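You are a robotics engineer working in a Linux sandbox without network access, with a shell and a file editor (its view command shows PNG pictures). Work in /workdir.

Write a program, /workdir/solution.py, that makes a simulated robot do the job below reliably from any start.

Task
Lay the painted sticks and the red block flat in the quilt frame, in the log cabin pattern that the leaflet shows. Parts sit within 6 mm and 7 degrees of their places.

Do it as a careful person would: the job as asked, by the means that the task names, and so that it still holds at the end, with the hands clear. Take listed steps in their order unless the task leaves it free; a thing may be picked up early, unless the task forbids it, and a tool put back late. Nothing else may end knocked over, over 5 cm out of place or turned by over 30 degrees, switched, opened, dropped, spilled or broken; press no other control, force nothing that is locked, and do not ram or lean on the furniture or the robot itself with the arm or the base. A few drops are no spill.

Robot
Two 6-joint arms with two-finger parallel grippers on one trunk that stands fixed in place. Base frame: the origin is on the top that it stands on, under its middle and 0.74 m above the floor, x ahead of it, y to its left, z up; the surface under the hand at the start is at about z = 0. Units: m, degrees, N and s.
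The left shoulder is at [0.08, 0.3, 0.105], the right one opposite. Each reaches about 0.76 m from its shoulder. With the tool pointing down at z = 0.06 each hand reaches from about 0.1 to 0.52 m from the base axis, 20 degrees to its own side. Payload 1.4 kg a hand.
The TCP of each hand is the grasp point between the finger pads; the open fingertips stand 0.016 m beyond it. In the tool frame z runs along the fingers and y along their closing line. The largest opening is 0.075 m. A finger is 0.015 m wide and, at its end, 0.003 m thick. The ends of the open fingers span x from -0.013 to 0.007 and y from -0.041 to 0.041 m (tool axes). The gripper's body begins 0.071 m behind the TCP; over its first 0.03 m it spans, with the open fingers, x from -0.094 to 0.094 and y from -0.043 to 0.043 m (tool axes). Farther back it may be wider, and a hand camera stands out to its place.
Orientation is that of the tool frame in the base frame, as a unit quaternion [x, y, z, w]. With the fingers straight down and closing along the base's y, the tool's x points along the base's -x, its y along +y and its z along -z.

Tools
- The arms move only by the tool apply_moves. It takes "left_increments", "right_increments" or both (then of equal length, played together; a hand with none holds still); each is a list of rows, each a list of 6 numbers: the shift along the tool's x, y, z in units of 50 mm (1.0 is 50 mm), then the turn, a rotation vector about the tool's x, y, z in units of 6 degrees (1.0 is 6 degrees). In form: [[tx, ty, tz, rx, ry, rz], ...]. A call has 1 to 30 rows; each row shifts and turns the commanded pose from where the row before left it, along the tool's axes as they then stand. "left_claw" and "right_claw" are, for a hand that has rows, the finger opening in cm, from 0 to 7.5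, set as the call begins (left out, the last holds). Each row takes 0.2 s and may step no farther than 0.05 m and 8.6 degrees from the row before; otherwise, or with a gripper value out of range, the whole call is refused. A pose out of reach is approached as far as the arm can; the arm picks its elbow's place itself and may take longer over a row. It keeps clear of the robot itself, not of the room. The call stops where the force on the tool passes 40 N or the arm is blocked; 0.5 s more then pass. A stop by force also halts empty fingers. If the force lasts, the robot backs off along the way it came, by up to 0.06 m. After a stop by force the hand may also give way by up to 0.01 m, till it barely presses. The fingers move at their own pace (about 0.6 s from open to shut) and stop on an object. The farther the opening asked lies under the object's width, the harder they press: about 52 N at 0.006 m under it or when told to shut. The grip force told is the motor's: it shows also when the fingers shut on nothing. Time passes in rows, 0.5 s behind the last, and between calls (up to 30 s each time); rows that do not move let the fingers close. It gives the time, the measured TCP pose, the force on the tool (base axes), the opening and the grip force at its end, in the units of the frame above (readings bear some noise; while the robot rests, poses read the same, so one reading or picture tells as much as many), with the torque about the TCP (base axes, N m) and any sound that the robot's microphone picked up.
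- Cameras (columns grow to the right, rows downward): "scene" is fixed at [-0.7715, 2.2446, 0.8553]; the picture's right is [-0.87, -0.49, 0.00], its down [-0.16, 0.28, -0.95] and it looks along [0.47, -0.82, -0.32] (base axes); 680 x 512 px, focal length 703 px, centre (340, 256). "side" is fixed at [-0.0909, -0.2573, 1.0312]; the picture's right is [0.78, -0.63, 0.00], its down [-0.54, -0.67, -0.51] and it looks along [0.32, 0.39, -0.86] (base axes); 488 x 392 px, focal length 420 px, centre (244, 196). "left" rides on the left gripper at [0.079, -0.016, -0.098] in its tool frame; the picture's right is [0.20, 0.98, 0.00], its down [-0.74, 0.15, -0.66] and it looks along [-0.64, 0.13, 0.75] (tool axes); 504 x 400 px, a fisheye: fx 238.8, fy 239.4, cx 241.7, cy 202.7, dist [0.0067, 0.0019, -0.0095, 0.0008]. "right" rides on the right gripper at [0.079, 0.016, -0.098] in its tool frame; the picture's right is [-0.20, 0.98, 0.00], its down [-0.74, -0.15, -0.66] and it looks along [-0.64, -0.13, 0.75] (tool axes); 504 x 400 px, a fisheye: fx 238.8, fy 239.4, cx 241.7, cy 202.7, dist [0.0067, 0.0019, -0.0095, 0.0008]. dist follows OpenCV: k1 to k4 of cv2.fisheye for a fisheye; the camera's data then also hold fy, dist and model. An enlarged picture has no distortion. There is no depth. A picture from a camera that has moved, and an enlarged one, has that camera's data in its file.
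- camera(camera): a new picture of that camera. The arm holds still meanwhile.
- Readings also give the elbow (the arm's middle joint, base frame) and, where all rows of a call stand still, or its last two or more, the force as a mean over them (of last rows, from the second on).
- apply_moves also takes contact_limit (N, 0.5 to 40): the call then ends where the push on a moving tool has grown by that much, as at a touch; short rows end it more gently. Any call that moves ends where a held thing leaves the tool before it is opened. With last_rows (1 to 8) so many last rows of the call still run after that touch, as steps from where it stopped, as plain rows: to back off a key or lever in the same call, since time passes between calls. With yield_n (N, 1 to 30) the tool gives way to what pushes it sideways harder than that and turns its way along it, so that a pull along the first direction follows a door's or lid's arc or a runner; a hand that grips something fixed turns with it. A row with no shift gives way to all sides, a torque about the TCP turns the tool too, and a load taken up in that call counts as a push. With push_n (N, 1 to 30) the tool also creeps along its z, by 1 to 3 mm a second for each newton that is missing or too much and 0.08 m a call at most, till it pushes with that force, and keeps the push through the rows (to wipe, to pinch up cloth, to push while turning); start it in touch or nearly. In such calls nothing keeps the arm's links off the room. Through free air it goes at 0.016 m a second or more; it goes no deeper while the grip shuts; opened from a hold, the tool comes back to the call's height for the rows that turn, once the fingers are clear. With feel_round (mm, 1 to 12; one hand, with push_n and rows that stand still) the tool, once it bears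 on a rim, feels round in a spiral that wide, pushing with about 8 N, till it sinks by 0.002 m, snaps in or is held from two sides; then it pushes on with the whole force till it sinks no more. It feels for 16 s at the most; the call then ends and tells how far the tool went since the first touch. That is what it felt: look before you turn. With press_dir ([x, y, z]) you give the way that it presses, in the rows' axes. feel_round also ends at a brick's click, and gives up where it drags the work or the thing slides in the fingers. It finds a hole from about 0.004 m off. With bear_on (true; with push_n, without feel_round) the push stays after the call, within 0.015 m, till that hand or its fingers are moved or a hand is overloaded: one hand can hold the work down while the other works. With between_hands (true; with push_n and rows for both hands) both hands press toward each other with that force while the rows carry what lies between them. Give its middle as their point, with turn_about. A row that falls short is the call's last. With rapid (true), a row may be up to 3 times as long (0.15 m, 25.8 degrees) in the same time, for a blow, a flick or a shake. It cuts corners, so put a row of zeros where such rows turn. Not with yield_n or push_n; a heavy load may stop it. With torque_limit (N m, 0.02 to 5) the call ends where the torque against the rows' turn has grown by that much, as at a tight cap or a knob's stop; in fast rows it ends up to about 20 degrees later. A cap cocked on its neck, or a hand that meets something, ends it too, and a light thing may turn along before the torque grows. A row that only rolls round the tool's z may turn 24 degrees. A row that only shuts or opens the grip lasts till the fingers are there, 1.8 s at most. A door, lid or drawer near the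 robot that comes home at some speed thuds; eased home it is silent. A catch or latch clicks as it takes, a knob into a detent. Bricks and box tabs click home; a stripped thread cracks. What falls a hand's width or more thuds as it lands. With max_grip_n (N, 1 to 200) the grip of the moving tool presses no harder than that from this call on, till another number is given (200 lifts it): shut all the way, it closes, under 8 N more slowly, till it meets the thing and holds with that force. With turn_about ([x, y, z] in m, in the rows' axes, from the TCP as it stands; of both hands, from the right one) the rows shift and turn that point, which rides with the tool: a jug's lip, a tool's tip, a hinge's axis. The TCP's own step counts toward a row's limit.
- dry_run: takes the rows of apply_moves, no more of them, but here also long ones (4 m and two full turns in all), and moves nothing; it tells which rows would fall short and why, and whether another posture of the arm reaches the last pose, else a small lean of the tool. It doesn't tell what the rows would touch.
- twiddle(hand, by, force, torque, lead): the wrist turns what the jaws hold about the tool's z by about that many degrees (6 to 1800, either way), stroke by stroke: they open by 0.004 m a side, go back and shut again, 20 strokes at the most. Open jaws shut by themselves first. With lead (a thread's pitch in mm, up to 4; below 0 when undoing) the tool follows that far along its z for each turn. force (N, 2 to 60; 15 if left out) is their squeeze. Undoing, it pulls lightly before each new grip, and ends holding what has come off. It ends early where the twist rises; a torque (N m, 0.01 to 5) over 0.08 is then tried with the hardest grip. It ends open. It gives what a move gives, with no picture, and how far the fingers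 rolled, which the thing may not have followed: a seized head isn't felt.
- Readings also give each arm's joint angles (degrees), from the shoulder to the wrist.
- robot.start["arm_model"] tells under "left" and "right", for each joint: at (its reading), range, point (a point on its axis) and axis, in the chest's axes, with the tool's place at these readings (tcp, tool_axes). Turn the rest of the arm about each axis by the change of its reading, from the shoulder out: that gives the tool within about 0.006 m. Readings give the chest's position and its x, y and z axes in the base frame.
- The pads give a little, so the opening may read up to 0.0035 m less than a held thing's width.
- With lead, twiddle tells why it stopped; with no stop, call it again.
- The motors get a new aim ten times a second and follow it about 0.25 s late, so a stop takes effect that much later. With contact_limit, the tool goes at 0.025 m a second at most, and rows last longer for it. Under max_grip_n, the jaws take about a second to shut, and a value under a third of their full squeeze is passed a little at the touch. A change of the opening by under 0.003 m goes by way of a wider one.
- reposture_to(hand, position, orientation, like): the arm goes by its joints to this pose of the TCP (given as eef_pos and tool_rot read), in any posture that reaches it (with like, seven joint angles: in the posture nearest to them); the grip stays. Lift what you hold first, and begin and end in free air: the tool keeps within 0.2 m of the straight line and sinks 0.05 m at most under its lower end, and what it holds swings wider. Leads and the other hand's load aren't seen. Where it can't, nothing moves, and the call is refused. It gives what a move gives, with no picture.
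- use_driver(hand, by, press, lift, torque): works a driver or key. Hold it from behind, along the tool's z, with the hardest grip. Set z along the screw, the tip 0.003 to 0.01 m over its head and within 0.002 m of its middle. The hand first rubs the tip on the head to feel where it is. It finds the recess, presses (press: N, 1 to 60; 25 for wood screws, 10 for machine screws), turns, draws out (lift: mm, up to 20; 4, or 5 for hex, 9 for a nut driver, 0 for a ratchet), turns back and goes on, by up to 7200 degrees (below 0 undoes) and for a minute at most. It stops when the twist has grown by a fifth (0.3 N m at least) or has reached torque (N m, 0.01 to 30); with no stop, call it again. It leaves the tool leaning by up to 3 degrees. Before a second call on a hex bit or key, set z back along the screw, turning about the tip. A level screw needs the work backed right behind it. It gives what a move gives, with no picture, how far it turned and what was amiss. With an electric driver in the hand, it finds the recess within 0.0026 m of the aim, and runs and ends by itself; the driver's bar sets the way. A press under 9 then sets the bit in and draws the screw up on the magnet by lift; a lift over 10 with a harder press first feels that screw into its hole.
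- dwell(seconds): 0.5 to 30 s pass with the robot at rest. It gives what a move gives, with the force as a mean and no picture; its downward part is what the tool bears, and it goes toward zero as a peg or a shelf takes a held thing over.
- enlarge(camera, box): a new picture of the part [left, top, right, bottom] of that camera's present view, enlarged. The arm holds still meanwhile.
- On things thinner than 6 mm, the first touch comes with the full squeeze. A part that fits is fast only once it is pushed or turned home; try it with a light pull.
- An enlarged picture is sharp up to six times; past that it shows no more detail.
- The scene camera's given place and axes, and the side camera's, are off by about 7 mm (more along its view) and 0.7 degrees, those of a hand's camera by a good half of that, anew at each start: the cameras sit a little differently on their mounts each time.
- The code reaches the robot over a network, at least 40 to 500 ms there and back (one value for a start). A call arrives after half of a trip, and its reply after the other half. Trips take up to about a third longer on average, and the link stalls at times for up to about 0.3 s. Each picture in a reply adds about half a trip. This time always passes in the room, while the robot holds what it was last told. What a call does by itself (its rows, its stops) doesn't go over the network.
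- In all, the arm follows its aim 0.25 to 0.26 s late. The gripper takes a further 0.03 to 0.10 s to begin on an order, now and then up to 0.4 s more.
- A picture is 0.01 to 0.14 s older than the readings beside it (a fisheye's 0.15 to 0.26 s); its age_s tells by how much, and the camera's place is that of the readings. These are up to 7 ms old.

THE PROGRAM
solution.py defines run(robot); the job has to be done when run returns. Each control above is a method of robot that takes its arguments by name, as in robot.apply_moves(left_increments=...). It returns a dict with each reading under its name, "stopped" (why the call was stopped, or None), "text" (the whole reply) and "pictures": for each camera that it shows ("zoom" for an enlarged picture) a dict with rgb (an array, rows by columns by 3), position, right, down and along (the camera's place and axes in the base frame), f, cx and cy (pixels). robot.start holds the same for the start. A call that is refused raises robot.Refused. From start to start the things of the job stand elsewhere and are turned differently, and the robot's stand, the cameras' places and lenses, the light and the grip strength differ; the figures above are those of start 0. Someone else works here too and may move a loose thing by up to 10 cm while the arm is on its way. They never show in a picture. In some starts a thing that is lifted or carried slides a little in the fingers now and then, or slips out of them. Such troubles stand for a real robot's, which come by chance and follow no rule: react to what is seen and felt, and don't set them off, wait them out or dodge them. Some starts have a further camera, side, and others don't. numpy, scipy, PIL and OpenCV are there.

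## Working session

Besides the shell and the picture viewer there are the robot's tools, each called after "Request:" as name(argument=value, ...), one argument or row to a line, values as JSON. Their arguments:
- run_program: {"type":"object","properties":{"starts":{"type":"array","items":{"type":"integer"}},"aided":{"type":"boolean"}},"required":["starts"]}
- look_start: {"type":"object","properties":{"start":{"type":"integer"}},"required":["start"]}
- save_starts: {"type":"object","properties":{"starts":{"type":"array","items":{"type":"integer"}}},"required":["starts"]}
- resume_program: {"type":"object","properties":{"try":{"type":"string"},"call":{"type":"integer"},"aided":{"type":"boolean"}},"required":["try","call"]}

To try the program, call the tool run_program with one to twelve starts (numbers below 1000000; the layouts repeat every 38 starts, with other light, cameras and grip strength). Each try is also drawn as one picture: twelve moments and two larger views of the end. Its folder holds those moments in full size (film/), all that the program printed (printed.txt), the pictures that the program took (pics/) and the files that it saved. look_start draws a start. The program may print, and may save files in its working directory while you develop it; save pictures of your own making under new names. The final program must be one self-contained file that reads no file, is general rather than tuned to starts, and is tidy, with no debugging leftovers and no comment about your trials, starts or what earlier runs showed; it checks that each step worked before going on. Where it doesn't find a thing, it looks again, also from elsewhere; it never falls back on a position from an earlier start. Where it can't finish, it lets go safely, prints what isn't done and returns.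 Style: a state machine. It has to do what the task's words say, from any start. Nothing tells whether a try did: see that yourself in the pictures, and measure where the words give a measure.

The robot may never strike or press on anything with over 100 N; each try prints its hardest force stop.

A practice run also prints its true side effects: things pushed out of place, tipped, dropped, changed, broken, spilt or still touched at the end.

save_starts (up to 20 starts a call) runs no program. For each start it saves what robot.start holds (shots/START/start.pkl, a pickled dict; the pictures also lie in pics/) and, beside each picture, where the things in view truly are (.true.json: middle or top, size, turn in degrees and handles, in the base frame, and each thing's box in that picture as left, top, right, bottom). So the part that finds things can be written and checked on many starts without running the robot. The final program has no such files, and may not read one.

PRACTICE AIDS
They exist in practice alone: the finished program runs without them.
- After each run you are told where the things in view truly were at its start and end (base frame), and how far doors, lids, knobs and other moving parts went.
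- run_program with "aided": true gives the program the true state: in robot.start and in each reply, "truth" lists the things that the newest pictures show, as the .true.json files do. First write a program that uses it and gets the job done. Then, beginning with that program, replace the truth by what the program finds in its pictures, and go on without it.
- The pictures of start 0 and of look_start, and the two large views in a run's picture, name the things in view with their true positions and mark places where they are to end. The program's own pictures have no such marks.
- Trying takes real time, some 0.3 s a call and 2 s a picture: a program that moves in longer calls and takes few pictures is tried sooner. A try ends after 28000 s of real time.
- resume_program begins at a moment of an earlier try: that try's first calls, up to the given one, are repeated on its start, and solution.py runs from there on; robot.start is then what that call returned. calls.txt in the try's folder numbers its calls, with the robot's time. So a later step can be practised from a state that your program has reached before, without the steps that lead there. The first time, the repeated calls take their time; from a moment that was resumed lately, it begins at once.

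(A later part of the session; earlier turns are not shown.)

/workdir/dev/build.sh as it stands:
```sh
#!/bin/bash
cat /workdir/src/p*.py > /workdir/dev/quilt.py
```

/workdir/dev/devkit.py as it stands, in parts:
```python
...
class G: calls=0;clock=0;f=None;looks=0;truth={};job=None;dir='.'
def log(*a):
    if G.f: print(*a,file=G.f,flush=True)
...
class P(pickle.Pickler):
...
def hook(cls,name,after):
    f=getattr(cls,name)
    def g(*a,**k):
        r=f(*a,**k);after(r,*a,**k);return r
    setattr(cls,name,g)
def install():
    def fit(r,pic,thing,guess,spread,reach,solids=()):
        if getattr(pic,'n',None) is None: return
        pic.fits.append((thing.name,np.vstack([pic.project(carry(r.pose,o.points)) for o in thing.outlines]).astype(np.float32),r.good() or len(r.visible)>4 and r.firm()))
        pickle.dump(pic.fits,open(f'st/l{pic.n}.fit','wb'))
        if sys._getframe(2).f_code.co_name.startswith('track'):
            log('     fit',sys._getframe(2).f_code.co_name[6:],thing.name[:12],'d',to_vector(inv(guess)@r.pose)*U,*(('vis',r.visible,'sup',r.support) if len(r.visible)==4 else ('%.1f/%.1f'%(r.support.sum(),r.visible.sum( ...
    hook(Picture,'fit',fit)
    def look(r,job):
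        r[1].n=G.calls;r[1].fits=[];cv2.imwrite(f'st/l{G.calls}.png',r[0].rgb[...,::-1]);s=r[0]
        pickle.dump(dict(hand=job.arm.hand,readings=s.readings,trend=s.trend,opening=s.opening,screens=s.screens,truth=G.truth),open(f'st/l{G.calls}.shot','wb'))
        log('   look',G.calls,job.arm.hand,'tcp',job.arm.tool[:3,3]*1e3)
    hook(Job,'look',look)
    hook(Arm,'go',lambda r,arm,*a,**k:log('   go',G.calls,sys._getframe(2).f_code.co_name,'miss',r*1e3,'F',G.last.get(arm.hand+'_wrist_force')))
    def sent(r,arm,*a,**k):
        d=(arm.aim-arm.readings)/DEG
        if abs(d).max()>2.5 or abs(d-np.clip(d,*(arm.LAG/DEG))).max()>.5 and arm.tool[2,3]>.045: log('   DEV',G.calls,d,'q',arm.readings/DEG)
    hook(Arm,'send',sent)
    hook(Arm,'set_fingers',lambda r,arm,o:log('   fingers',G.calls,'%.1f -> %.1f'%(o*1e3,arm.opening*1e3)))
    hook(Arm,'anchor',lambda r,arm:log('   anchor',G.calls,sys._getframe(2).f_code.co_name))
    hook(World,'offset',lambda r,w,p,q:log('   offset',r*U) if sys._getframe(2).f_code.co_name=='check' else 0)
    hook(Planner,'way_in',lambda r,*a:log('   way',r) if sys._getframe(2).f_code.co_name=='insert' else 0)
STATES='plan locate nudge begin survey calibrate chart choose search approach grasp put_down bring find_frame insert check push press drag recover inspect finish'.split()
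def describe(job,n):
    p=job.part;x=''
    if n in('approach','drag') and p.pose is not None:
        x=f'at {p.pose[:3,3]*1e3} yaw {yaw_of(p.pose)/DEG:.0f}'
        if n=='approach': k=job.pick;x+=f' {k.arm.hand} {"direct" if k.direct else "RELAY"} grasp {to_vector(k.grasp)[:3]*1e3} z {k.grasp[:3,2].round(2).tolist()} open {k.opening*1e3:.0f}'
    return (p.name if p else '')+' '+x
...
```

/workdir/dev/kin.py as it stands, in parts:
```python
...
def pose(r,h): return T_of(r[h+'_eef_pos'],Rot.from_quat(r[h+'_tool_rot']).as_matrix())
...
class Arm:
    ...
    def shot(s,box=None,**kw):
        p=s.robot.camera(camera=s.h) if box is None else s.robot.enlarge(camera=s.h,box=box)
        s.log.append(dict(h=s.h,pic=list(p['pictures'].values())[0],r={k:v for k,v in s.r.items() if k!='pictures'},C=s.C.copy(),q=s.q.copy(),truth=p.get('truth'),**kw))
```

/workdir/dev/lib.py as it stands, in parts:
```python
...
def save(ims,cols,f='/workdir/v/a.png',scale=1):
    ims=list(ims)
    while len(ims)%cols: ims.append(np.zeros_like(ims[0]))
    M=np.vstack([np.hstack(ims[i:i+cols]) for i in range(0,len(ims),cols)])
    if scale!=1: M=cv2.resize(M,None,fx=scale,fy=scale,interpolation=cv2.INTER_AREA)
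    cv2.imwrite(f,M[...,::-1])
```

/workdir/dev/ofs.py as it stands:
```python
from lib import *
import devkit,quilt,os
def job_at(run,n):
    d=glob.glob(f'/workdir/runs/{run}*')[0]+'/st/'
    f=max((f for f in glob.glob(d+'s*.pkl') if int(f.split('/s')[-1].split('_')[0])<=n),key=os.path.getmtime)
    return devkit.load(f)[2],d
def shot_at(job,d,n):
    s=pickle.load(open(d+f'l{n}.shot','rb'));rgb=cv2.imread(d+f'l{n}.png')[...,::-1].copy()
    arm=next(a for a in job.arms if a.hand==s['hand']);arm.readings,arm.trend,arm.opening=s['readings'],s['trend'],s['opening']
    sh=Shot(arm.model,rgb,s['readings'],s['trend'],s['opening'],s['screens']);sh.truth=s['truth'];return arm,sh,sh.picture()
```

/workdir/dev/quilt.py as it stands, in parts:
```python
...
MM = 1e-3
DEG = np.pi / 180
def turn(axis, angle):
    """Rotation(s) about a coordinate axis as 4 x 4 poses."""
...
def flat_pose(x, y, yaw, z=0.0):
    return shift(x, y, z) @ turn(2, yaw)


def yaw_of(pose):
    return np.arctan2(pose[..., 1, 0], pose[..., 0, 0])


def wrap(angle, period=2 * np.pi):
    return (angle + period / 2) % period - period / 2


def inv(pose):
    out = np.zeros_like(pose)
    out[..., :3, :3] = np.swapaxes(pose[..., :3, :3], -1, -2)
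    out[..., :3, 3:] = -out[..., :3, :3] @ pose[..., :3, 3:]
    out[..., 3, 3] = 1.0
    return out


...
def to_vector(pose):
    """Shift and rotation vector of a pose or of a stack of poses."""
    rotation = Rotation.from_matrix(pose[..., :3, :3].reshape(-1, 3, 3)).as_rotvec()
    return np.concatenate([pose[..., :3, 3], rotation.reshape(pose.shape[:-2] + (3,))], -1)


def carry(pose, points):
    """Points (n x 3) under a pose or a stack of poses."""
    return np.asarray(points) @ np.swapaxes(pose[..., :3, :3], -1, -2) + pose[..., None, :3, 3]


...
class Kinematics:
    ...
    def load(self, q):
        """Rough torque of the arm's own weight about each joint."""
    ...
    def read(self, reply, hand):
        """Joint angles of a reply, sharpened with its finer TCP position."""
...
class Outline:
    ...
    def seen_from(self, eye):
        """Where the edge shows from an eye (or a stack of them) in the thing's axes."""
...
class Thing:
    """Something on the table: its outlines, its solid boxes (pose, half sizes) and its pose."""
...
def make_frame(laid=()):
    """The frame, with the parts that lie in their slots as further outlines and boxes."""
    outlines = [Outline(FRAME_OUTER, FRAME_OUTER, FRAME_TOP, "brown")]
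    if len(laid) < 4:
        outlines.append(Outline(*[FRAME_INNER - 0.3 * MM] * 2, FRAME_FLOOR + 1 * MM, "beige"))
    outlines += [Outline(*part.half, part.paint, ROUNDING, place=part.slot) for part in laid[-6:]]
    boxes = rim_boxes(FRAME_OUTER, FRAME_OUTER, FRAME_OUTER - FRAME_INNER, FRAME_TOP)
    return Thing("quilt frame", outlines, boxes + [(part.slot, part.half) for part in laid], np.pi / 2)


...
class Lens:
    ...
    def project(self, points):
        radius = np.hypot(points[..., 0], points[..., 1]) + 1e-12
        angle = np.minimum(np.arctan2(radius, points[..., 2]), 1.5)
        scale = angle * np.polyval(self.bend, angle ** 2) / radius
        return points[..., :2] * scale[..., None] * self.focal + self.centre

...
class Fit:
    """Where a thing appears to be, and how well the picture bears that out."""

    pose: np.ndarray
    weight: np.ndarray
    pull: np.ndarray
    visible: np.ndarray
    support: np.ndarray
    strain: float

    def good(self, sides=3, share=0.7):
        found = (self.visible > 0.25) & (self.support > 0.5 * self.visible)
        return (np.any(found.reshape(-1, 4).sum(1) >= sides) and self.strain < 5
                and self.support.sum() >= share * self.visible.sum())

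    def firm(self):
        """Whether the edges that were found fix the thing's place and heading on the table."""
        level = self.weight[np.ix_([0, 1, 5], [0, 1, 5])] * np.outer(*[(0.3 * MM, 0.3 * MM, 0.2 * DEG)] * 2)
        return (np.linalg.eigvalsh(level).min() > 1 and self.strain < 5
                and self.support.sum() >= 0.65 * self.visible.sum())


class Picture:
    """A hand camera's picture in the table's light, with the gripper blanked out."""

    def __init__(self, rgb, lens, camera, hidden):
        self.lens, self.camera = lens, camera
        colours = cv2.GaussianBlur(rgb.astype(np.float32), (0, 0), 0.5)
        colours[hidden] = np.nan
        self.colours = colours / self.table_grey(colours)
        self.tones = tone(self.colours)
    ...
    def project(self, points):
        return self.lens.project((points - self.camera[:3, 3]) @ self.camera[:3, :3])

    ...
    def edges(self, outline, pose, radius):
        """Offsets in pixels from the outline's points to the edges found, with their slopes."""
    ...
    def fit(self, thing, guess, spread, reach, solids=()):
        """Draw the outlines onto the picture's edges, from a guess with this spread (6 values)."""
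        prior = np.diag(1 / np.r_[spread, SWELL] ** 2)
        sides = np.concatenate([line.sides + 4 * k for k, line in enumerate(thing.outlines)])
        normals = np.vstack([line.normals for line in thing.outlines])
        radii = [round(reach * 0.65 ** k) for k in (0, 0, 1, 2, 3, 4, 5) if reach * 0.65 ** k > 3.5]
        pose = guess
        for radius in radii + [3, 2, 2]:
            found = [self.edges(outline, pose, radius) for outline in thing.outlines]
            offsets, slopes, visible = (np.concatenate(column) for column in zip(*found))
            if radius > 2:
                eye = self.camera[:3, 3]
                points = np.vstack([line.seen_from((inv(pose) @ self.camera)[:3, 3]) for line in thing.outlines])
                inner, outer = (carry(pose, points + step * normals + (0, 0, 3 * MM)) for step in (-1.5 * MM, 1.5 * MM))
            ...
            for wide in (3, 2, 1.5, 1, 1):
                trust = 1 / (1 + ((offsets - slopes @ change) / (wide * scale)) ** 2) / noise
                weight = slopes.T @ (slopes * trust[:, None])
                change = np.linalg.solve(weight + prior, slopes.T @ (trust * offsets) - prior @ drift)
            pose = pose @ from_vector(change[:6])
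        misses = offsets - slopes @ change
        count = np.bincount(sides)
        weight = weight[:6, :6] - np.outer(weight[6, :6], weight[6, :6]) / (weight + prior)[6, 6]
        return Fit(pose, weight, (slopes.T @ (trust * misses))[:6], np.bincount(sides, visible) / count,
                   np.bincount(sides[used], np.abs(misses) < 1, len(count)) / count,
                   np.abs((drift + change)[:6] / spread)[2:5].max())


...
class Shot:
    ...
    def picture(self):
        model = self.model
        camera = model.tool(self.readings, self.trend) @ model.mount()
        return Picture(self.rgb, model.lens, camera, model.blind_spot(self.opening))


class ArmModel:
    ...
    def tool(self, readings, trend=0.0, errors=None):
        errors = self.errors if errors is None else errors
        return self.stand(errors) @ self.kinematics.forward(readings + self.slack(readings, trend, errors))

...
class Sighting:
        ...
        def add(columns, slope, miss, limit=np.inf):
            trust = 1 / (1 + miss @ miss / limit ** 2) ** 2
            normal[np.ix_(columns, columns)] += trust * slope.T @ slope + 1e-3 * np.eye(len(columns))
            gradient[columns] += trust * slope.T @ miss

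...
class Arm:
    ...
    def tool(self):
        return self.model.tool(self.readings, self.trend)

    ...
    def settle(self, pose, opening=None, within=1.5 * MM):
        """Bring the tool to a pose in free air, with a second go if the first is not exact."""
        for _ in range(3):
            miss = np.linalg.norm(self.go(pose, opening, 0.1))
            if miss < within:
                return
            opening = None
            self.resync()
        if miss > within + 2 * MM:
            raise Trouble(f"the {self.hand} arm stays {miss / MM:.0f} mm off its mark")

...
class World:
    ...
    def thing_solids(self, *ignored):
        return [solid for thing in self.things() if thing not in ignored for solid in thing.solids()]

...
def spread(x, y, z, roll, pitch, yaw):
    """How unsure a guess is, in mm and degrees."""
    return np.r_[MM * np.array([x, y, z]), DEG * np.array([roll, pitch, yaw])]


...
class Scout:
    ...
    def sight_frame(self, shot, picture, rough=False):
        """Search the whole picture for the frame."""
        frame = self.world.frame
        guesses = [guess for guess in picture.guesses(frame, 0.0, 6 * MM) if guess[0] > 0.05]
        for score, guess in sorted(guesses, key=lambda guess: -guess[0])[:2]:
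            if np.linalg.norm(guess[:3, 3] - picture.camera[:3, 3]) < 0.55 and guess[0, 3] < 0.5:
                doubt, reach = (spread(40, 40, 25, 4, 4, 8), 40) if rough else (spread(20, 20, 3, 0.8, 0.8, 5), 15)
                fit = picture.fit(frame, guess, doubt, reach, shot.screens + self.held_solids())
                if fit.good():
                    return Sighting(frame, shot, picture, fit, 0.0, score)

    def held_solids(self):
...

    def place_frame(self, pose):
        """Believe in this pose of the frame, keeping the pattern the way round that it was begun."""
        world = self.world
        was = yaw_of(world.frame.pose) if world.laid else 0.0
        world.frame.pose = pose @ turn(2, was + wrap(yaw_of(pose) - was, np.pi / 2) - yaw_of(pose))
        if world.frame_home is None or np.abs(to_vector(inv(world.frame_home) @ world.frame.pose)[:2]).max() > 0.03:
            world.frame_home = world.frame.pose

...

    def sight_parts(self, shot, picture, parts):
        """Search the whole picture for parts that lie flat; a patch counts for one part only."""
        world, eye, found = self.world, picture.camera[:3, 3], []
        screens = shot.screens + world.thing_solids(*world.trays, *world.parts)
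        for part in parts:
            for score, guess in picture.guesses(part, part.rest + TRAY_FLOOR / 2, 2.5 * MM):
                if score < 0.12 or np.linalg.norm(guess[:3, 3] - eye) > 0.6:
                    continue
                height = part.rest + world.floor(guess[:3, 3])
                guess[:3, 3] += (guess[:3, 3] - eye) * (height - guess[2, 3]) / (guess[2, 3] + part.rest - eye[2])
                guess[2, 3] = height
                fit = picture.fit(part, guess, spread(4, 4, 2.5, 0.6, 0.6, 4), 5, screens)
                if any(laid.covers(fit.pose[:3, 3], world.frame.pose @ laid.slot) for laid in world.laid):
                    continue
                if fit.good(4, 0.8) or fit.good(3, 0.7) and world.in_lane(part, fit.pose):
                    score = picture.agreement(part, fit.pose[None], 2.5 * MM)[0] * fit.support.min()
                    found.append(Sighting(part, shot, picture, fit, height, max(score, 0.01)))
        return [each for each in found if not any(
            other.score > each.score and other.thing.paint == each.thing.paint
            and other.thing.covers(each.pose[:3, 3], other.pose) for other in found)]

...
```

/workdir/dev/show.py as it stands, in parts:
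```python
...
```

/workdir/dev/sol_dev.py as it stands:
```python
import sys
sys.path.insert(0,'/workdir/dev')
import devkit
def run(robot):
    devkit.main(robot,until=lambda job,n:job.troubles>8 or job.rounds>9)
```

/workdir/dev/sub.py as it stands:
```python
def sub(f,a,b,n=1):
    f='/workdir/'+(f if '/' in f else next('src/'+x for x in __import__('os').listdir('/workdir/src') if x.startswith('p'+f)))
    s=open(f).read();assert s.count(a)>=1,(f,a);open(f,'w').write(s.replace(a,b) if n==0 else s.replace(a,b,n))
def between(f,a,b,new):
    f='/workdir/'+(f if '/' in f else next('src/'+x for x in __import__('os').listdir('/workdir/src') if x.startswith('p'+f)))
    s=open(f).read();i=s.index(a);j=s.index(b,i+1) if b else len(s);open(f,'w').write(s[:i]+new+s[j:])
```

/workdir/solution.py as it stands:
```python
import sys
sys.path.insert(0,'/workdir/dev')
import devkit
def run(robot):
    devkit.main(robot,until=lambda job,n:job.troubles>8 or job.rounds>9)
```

```bash
cd /workdir/dev; cat lib.py | head -30; cat > t34.py <<'E'
from ofs import *
import re
np.set_printoptions(precision=2,suppress=True,linewidth=200)
D=[]
for d in sorted(glob.glob('/workdir/runs/018*')+glob.glob('/workdir/runs/016*')):
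    seen=set()
    for f in glob.glob(d+'/st/s*.pkl'):
        n=int(f.split('/s')[-1].split('_')[0])
        if n in seen: continue
        seen.add(n)
        class UP(pickle.Unpickler):
            def persistent_load(s,p): return None
        try: job=UP(open(f,'rb')).load()[2]
        except Exception as e: continue
        a=job.arm
        if a is None or a.tool[2,3]<0.04: continue
        D.append((d[-6:],a.hand,a.aim-a.readings,a.trend,a.kinematics.load(a.readings),a.readings))
pickle.dump(D,open('lag.pkl','wb'))
print(len(D))
L=np.array([x[2] for x in D])/DEG;T=np.array([x[3] for x in D]);W=np.array([x[4] for x in D]);ok=abs(L).max(1)>1e-3
for j in range(6):
    for s in(-1,1):
        m=ok&(T[:,j]*s>.99)
        A=np.c_[np.ones(m.sum()),W[m,j]];c=np.linalg.lstsq(A,L[m,j],rcond=None)[0]
        print(j,s,m.sum(),'mean %.2f sd %.2f'%(L[m,j].mean(),L[m,j].std()),c,'res %.2f'%(L[m,j]-A@c).std(),'load',W[m,j].min().round(1),W[m,j].max().round(1))
E
python t34.py
```

```text
import pickle,time,sys,json,glob
from quilt import *
np.set_printoptions(precision=2,suppress=True,linewidth=180)
U=np.r_[[1e3]*3,[1/DEG]*3]
def ld(s): return pickle.load(open(f'/workdir/runs/008_start{s}/log.pkl','rb'))
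def shots_of(D,hands=('left','right')):
    M={h:ArmModel(D['start'],h) for h in hands};S=[]
    for l in D['log']:
        if 'pic' in l and l['h'] in hands:
            m=M[l['h']];s=Shot(m,l['pic']['rgb'],m.kinematics.read(l['r'],l['h']),np.sign(l['qs'][-1]-l['qs'][-2]),l['r'][l['h']+'_finger_gap'],[]);s.l=l;S.append(s)
    return M,S
def errs(m):
    e=m.errors;return ' '.join(str(x) for x in (e[:6]/DEG,e[6:12]*U,e[13:17]/DEG,e[18:24]/DEG,e[24:]*[1e3,1e3,1e3,1/DEG,1/DEG]))
def draw(I,pic,thing,pose,col=(255,0,0),k=1):
    for o in thing.outlines:
        for u in pic.project(carry(pose,o.points)): 
            if np.isfinite(u).all(): cv2.circle(I,tuple(int(round(x)) for x in ((u+.5)*k-.5)*16),8,col,-1,cv2.LINE_AA,4)
def save(ims,cols,f='/workdir/v/a.png',scale=1):
    ims=list(ims)
    while len(ims)%cols: ims.append(np.zeros_like(ims[0]))
    M=np.vstack([np.hstack(ims[i:i+cols]) for i in range(0,len(ims),cols)])
    if scale!=1: M=cv2.resize(M,None,fx=scale,fy=scale,interpolation=cv2.INTER_AREA)
    cv2.imwrite(f,M[...,::-1])
783
0 -1 276 mean -0.19 sd 0.21 [-0.19  0.  ] res 0.21 load 0.0 0.0
0 1 276 mean 0.22 sd 0.21 [0.22 0.  ] res 0.21 load 0.0 0.0
1 -1 592 mean -0.58 sd 0.37 [-0.27 -0.06] res 0.32 load -1.7 13.1
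1 1 176 mean 0.39 sd 0.38 [0.33 0.01] res 0.38 load -0.5 13.1
2 -1 343 mean -0.52 sd 0.48 [-1.84  0.25] res 0.48 load 4.4 6.1
2 1 429 mean 0.27 sd 0.37 [-0.58  0.16] res 0.37 load 4.4 6.2
3 -1 395 mean -0.23 sd 0.31 [-0.13 -0.24] res 0.30 load -0.5 1.2
3 1 378 mean 0.32 sd 0.27 [ 0.37 -0.2 ] res 0.26 load -0.2 1.1
4 -1 301 mean -0.26 sd 0.23 [-0.24 -0.65] res 0.22 load -0.3 0.3
4 1 229 mean 0.31 sd 0.24 [ 0.27 -1.04] res 0.23 load -0.3 0.2
5 -1 279 mean -0.27 sd 0.24 [-0.27  0.  ] res 0.24 load 0.0 0.0
5 1 301 mean 0.29 sd 0.29 [0.29 0.  ] res 0.29 load 0.0 0.0
```

```bash
cd /workdir; grep -h "fit frame" runs/018_start*/log.txt | awk '{print $(NF-3), $(NF-2)}' | python -c "
import sys,numpy as np
R=[(*map(float,l.split()[0].split('/')),l.split()[1]) for l in sys.stdin]
r=np.array([x[0]/x[1] for x in R]);print(len(r),np.histogram(r,np.arange(0,1.05,.1))[0])"; grep -h -B3 "does not show below" runs/018_start{9,0}/log.txt | grep "look\|fit frame" | sed 's/  */ /g' | cut -c1-130 | head -24
```

```text
250 [ 0  0  0  0  0 12 47 69 68 54]
 fit frame quilt frame d [-1. 1.3 0.5 0.5 -0.8 0.4] 13.0/20.6 WEAK str 1.5
 fit frame quilt frame d [-0.1 0.5 0.5 0.6 -0.9 0.1] 12.6/20.0 WEAK str 1.8
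 fit frame quilt frame d [-1. 0.7 0.8 -0.3 -0.2 -0.3] 13.4/21.9 WEAK str 0.6
 fit frame quilt frame d [ 0. 1. 0.1 -0.4 -0.2 -0. ] 13.6/22.3 WEAK str 0.8
 fit frame quilt frame d [-0.2 0.5 0.1 -0.4 -0.3 0. ] 13.2/22.3 WEAK str 0.8
 fit frame quilt frame d [-0. 0. 0.4 -0.6 -0.3 0.3] 14.0/22.5 WEAK str 1.2
 fit frame quilt frame d [-0.2 -0.6 0.2 -0.5 -0.2 -0.3] 13.5/22.5 WEAK str 0.9
 fit frame quilt frame d [-0.4 1.3 0.4 -0.6 -0.2 -0.1] 13.8/22.5 WEAK str 1.2
 fit frame quilt frame d [ 0.6 1. 0.2 -0.4 -0.2 -0.1] 13.4/22.6 WEAK str 0.8
 look 525 left tcp [278.1 319.7 65.4]
 fit frame quilt frame d [-0.2 -0.2 0.5 -0.4 0. -0.3] 12.8/21.9 WEAK str 0.7
 look 534 left tcp [279.9 318.7 64. ]
 fit frame quilt frame d [ 0. 1.1 0.1 -0.5 -0.4 -0.7] 14.2/22.3 WEAK str 1.0
 fit frame quilt frame d [-1. -0. 0.5 -0.5 0.3 0.2] 12.6/22.0 WEAK str 1.1
 fit frame quilt frame d [ 1.3 0.3 0.4 -0.3 -0. -0.1] 12.3/21.2 WEAK str 0.7
 look 570 left tcp [290. 322.6 67.3]
 fit frame quilt frame d [-0.2 0.6 0.2 -0.3 0. -0.1] 12.0/21.0 WEAK str 0.7
 look 590 left tcp [273. 331.4 66.6]
 fit frame quilt frame d [ 0.2 1.2 0. -0.4 -0.1 0.3] 13.3/21.3 WEAK str 0.8
```

```bash
cd /workdir; python dev/show.py 1.5 018_0 525 570 018_9 $(grep -B3 "does not show below" runs/018_start9/log.txt | grep look | awk '{print $2}' | tail -2 | tr '\n' ' ')
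```

```text
(no output)
```

View /workdir/v/a.png

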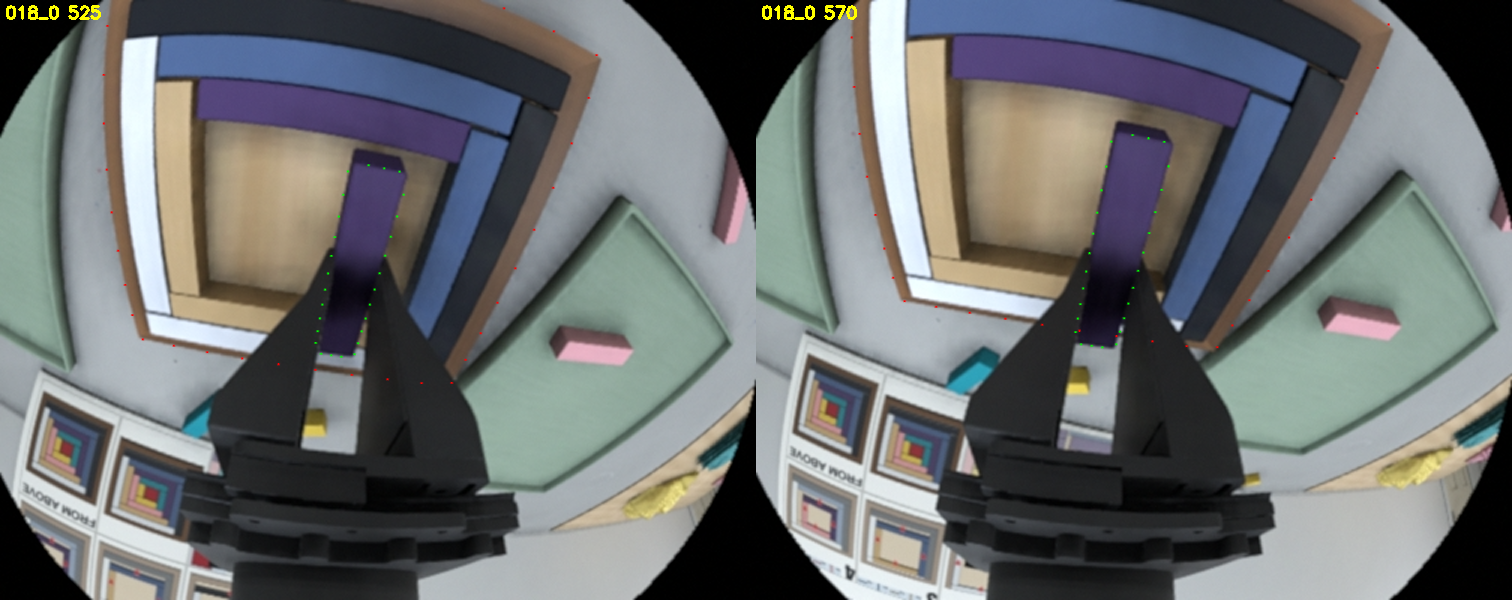

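```bash
cd /workdir/dev; cat > t35.py <<'E'
from ofs import *
import re
rng=np.random.default_rng(0);T=[];F=[]
for run in ['018_start0','018_start9','018_start12']:
    L=open(f'/workdir/runs/{run}/log.txt').read().split('\n');n=None;ns=[]
    for l in L:
        if l.startswith('   look'): n=int(l.split()[1])
        if 'fit frame' in l: ns.append(n)
    for n in ns[::3]:
        job,d=job_at(run,n-1);arm,sh,pic=shot_at(job,d,n);w=job.world
        for k in range(8):
            r=0 if k==0 else rng.uniform(.008,.06);a=rng.uniform(0,7) if k%2 else rng.integers(4)*np.pi/2
            g=flat_pose(*w.frame.pose[:2,3],yaw_of(w.frame.pose))@flat_pose(r*np.cos(a),r*np.sin(a),0 if k<4 else rng.normal()*.15)
            f=pic.fit(w.frame,g,spread(6,6,2,.5,.5,3),12,sh.screens+job.scout.held_solids())
            lv=np.linalg.eigvalsh(f.weight[np.ix_([0,1,5],[0,1,5])]*np.outer(*[(.3*MM,.3*MM,.2*DEG)]*2)).min()
            if k==0: p0=f.pose
            e=np.linalg.norm((f.pose-p0)[:2,3])*1e3
            (T if e<2 else F).append((f.support.sum()/max(f.visible.sum(),.01),lv,e,len(w.laid),f.strain))
T,F=np.array(T),np.array(F);print(len(T),len(F));print('true share',np.percentile(T[:,0],[0,2,10,50]),'lv',np.percentile(T[:,1],[0,2,10,50]))
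print(F[np.argsort(-F[:,0])][:14]);G=F[F[:,1]>1];print(G[np.argsort(-G[:,0])][:8])
E
python t35.py
```

```text
189 315
true share [0.6 0.6 0.6 0.8] lv [1.  2.2 5.7 9.4]
[[ 0.7 10.   3.4  5.   0.7]
 [ 0.7  6.4 13.8  0.   0.8]
 [ 0.6  5.1 33.   2.   0.7]
 [ 0.6  0.8 20.7  0.   0.2]
 [ 0.6  0.6 29.6  0.   0.6]
 [ 0.6  0.7 30.3  0.   0.3]
 [ 0.6  3.3 40.2  0.   1.3]
 [ 0.6  3.2 39.9  0.   1. ]
 [ 0.6  4.  21.4  0.   1.1]
 [ 0.6  2.9 43.3  0.   2.1]
 [ 0.6  5.4 36.1  4.   1.1]
 [ 0.5  0.7 28.2  0.   0.7]
 [ 0.5  1.4 24.2  2.   0.9]
 [ 0.5  1.2 18.2  2.   3.7]]
[[ 0.7 10.   3.4  5.   0.7]
 [ 0.7  6.4 13.8  0.   0.8]
 [ 0.6  5.1 33.   2.   0.7]
 [ 0.6  3.3 40.2  0.   1.3]
 [ 0.6  3.2 39.9  0.   1. ]
 [ 0.6  4.  21.4  0.   1.1]
 [ 0.6  2.9 43.3  0.   2.1]
 [ 0.6  5.4 36.1  4.   1.1]]
```

```bash
cd /workdir/dev; python - <<'E'
from sub import *
between('40','    def firm(self):','class Picture:','''    def firm(self):
        """Whether edges were found both along and across the thing that fix its place on the table."""
        level = self.weight[np.ix_([0, 1, 5], [0, 1, 5])] * np.outer(*[(0.3 * MM, 0.3 * MM, 0.2 * DEG)] * 2)
        return np.linalg.eigvalsh(level).min() > 0.7 and self.strain < 5 and self.least_share > 0.55


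''')
sub('40','''    strain: float

''','''    least_share: float
    strain: float

''')
sub('40','''        return Fit(pose, weight, (slopes.T @ (trust * misses))[:6], np.bincount(sides, visible) / count,
                   np.bincount(sides[used], np.abs(misses) < 1, len(count)) / count,
''','''        backed = np.abs(misses) < np.maximum(1, play[used] * np.linalg.norm(slopes[:, :3], axis=1))
        across = (np.abs(normals[:, 1]) > 0.5).astype(int)
        return Fit(pose, weight, (slopes.T @ (trust * misses))[:6], np.bincount(sides, visible) / count,
                   np.bincount(sides[used], backed, len(count)) / count,
                   (np.bincount(across[used], backed, 2) / (np.bincount(across, visible) + 1)).min(),
''')
sub('40','''        radii = [round''','''        play = np.concatenate([np.full(len(line.sides), 0 if line.centred else 0.8 * MM) for line in thing.outlines])
        radii = [round''')
E
./build.sh; sed -i 's/f.support.sum()\/max(f.visible.sum(),.01),lv/f.least_share,lv/; s/^rng=/np.set_printoptions(precision=2);rng=/' t35.py; python t35.py
```

```text
189 315
true share [0.5  0.54 0.6  0.72] lv [1.01 2.17 5.65 9.37]
[[ 0.58  1.16 18.25  2.    3.67]
 [ 0.51  2.89 43.26  0.    2.1 ]
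 [ 0.49  0.63 29.59  0.    0.59]
 [ 0.48  4.36 22.29  1.    1.54]
 [ 0.48  4.38 22.36  1.    1.57]
 [ 0.46  0.78 20.66  0.    0.21]
 [ 0.44  1.92 17.46  0.    2.17]
 [ 0.44  5.84 16.42 12.    2.18]
 [ 0.43  6.43 13.78  0.    0.77]
 [ 0.4  10.    3.42  5.    0.68]
 [ 0.4   4.03 21.42  0.    1.05]
 [ 0.39  2.39 44.17  0.    0.83]
 [ 0.39  2.53 36.79 12.    0.68]
 [ 0.37  7.78 14.46  2.    0.62]]
[[ 0.58  1.16 18.25  2.    3.67]
 [ 0.51  2.89 43.26  0.    2.1 ]
 [ 0.48  4.36 22.29  1.    1.54]
 [ 0.48  4.38 22.36  1.    1.57]
 [ 0.44  1.92 17.46  0.    2.17]
 [ 0.44  5.84 16.42 12.    2.18]
 [ 0.43  6.43 13.78  0.    0.77]
 [ 0.4  10.    3.42  5.    0.68]]
```

```bash
cd /workdir/dev; cat > t36.py <<'E'
from ofs import *
ims=[]
for run,n in [('018_start0',525),('018_start9',774)]:
    L=open(f'/workdir/runs/{run}/log.txt').read().split('\n');ns=[]
    for l in L:
        if l.startswith('   look'): m=int(l.split()[1])
        if 'fit frame' in l and 'WEAK' in l: ns.append(m)
    n=min(ns,key=lambda m:abs(m-n))
    job,d=job_at(run,n-1);arm,sh,pic=shot_at(job,d,n);w=job.world
    f=pic.fit(w.frame,flat_pose(*w.frame.pose[:2,3],yaw_of(w.frame.pose)),spread(6,6,2,.5,.5,3),12,sh.screens+job.scout.held_solids())
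    print(f.least_share,[o.paint for o in w.frame.outlines]);print(f.visible.reshape(-1,4).T);print(f.support.reshape(-1,4).T)
    I=cv2.resize(sh.rgb,None,fx=1.5,fy=1.5,interpolation=cv2.INTER_CUBIC)
    for o in w.frame.outlines:
        off,sl,vis=pic.edges(o,f.pose,2);px=pic.project(carry(f.pose,o.seen_from((inv(f.pose)@pic.camera)[:3,3])))
        for u,a,v in zip(px,off,vis):
            if v: cv2.circle(I,tuple(int(x) for x in (u+.5)*1.5),1,(255,0,0) if np.isnan(a) else (0,255,0) if abs(a)<1 else (255,255,0),-1)
    ims.append(I)
save(ims,2)
E
python t36.py
```

```text
0.6756756756756757 ['brown', 'white', 'blue', 'blue', 'beige', 'beige', 'purple']
[[0.  1.  1.  1.  0.  1.  1. ]
 [0.9 1.  1.  0.6 0.4 1.  0.8]
 [0.2 1.  1.  0.  1.  1.  1. ]
 [0.9 1.  1.  0.7 0.4 1.  1. ]]
[[0.  0.2 0.  0.2 0.  1.  0.3]
 [0.9 1.  1.  0.6 0.4 0.6 0.7]
 [0.2 1.  1.  0.  0.2 0.  0.3]
 [0.9 1.  1.  0.7 0.  0.4 0. ]]
0.7045454545454546 ['brown', 'purple', 'purple', 'pink', 'pink', 'teal', 'teal']
[[0.9 1.  1.  1.  0.  1.  1. ]
 [0.  1.  1.  0.7 0.4 1.  1. ]
 [0.8 1.  1.  0.  1.  1.  1. ]
 [0.5 1.  1.  0.9 0.3 1.  1. ]]
[[0.9 0.  1.  1.  0.  0.  1. ]
 [0.  0.9 1.  0.6 0.  0.8 1. ]
 [0.4 0.  1.  0.  1.  0.  1. ]
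 [0.5 0.6 1.  0.4 0.3 1.  0.7]]
```

View /workdir/v/a.png

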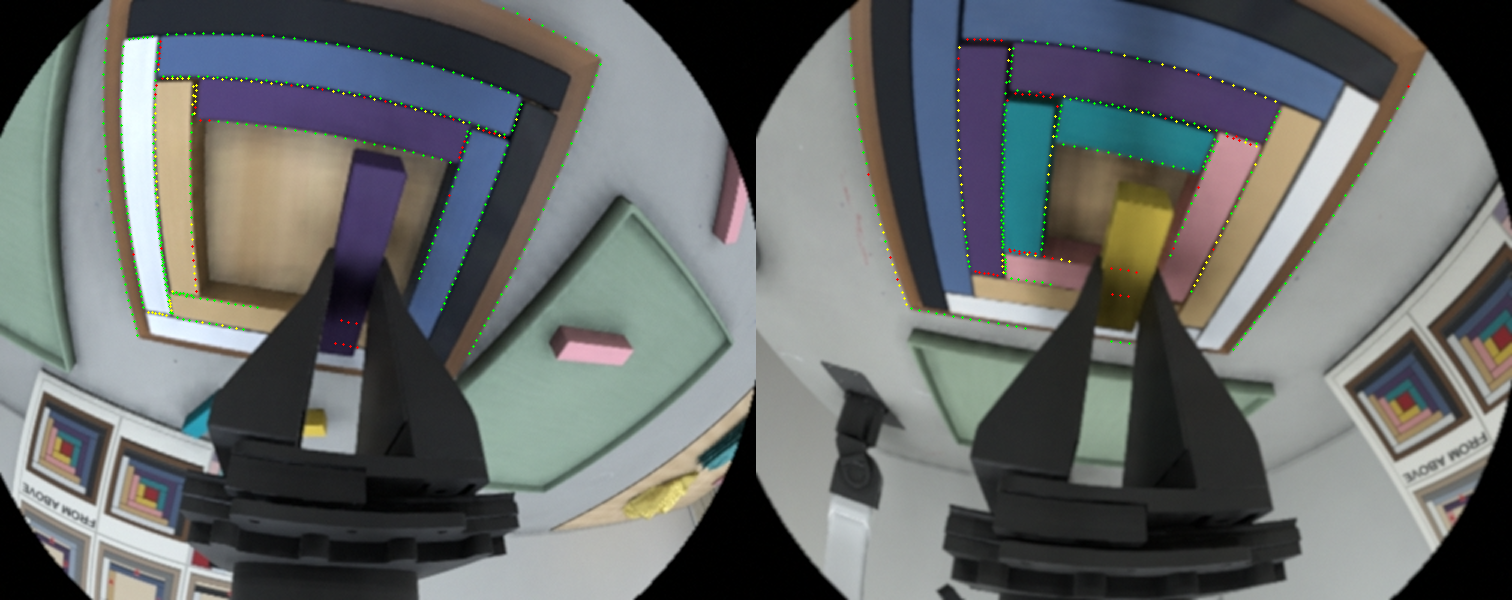

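```bash
cd /workdir/dev; python - <<'E'
from sub import *
sub('40','def firm(self):','def firm(self, share):')
sub('40','self.least_share > 0.55','self.least_share > share')
sub('30','''    return Thing("quilt frame", outlines, boxes + [(part.slot, part.half) for part in laid], np.pi / 2)''',
'''    boxes += [(part.slot, part.half) for part in laid]
    return Thing("quilt frame", outlines, boxes, 2 * np.pi if laid else np.pi / 2)''')
sub('75','''                if fit.good():
''','''                if fit.firm(0.55) if self.world.laid else fit.good():
''')
between('75','    def place_frame','    def sight_parts','''    def place_frame(self, pose, heading=0.0):
        """Believe in this pose of the frame; while it is empty, any side may be taken for the first."""
        world = self.world
        world.frame.pose = pose @ turn(2, heading + wrap(yaw_of(pose) - heading, world.frame.period) - yaw_of(pose))
        if world.frame_home is None or np.abs(to_vector(inv(world.frame_home) @ world.frame.pose)[:2]).max() > 0.03:
            world.frame_home = world.frame.pose

    def track_frame(self, shot, picture):
        """Refresh the frame's pose; tells whether the picture shows it well enough."""
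        world = self.world
        guess = flat_pose(*world.frame.pose[:2, 3], yaw_of(world.frame.pose))
        others = world.thing_solids(world.frame, *[arm.held for arm in world.arms]) + self.held_solids()
        fit = picture.fit(world.frame, guess, spread(6, 6, 2, 0.5, 0.5, 3), 12, shot.screens + others)
        found = fit if fit.firm(0.62) else self.sight_frame(shot, picture) or fit.firm(0.45) and fit
        if found:
            self.place_frame(found.pose, yaw_of(guess))
        return bool(found)

''')
sub('60','within + 2 * MM','within + 4 * MM')
sub('dev/devkit.py','r.firm()))','r.firm(.45)))')
sub('dev/devkit.py',"'firm' if r.firm() else 'WEAK'","'%.2f'%r.least_share,'firm' if r.firm(.45) else 'WEAK'")
sub('dev/devkit.py',"""    hook(Arm,'send',sent)
""","""    hook(Arm,'send',sent)
    def record(name):
        f=getattr(Arm,name)
        def g(arm,*a,**k):
            b=(arm.readings,arm.aim);c=G.clock
            try: return f(arm,*a,**k)
            finally:
                with open('moves.pkl','ab') as o: pickle.dump(dict(n=G.calls,kind=name,hand=arm.hand,q0=b[0],a0=b[1],aims=a[0] if a else None,q=arm.readings,a=arm.aim,held=bool(arm.held),z=arm.tool[2,3],load=arm.kinematics.load(arm.readings),dt=G.clock-c,F=G.last.get(arm.hand+'_wrist_force'),who=[x.name for x in traceback.extract_stack()[-6:-1]]),o)
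        setattr(Arm,name,g)
    record('send');record('anchor')
""")
E
./build.sh; python t35.py | head -3; cp sol_dev.py ../solution.py
```

```text
189 315
true share [0.5  0.54 0.6  0.72] lv [1.01 2.17 5.65 9.37]
[[ 0.58  1.16 18.25  2.    3.67]
```

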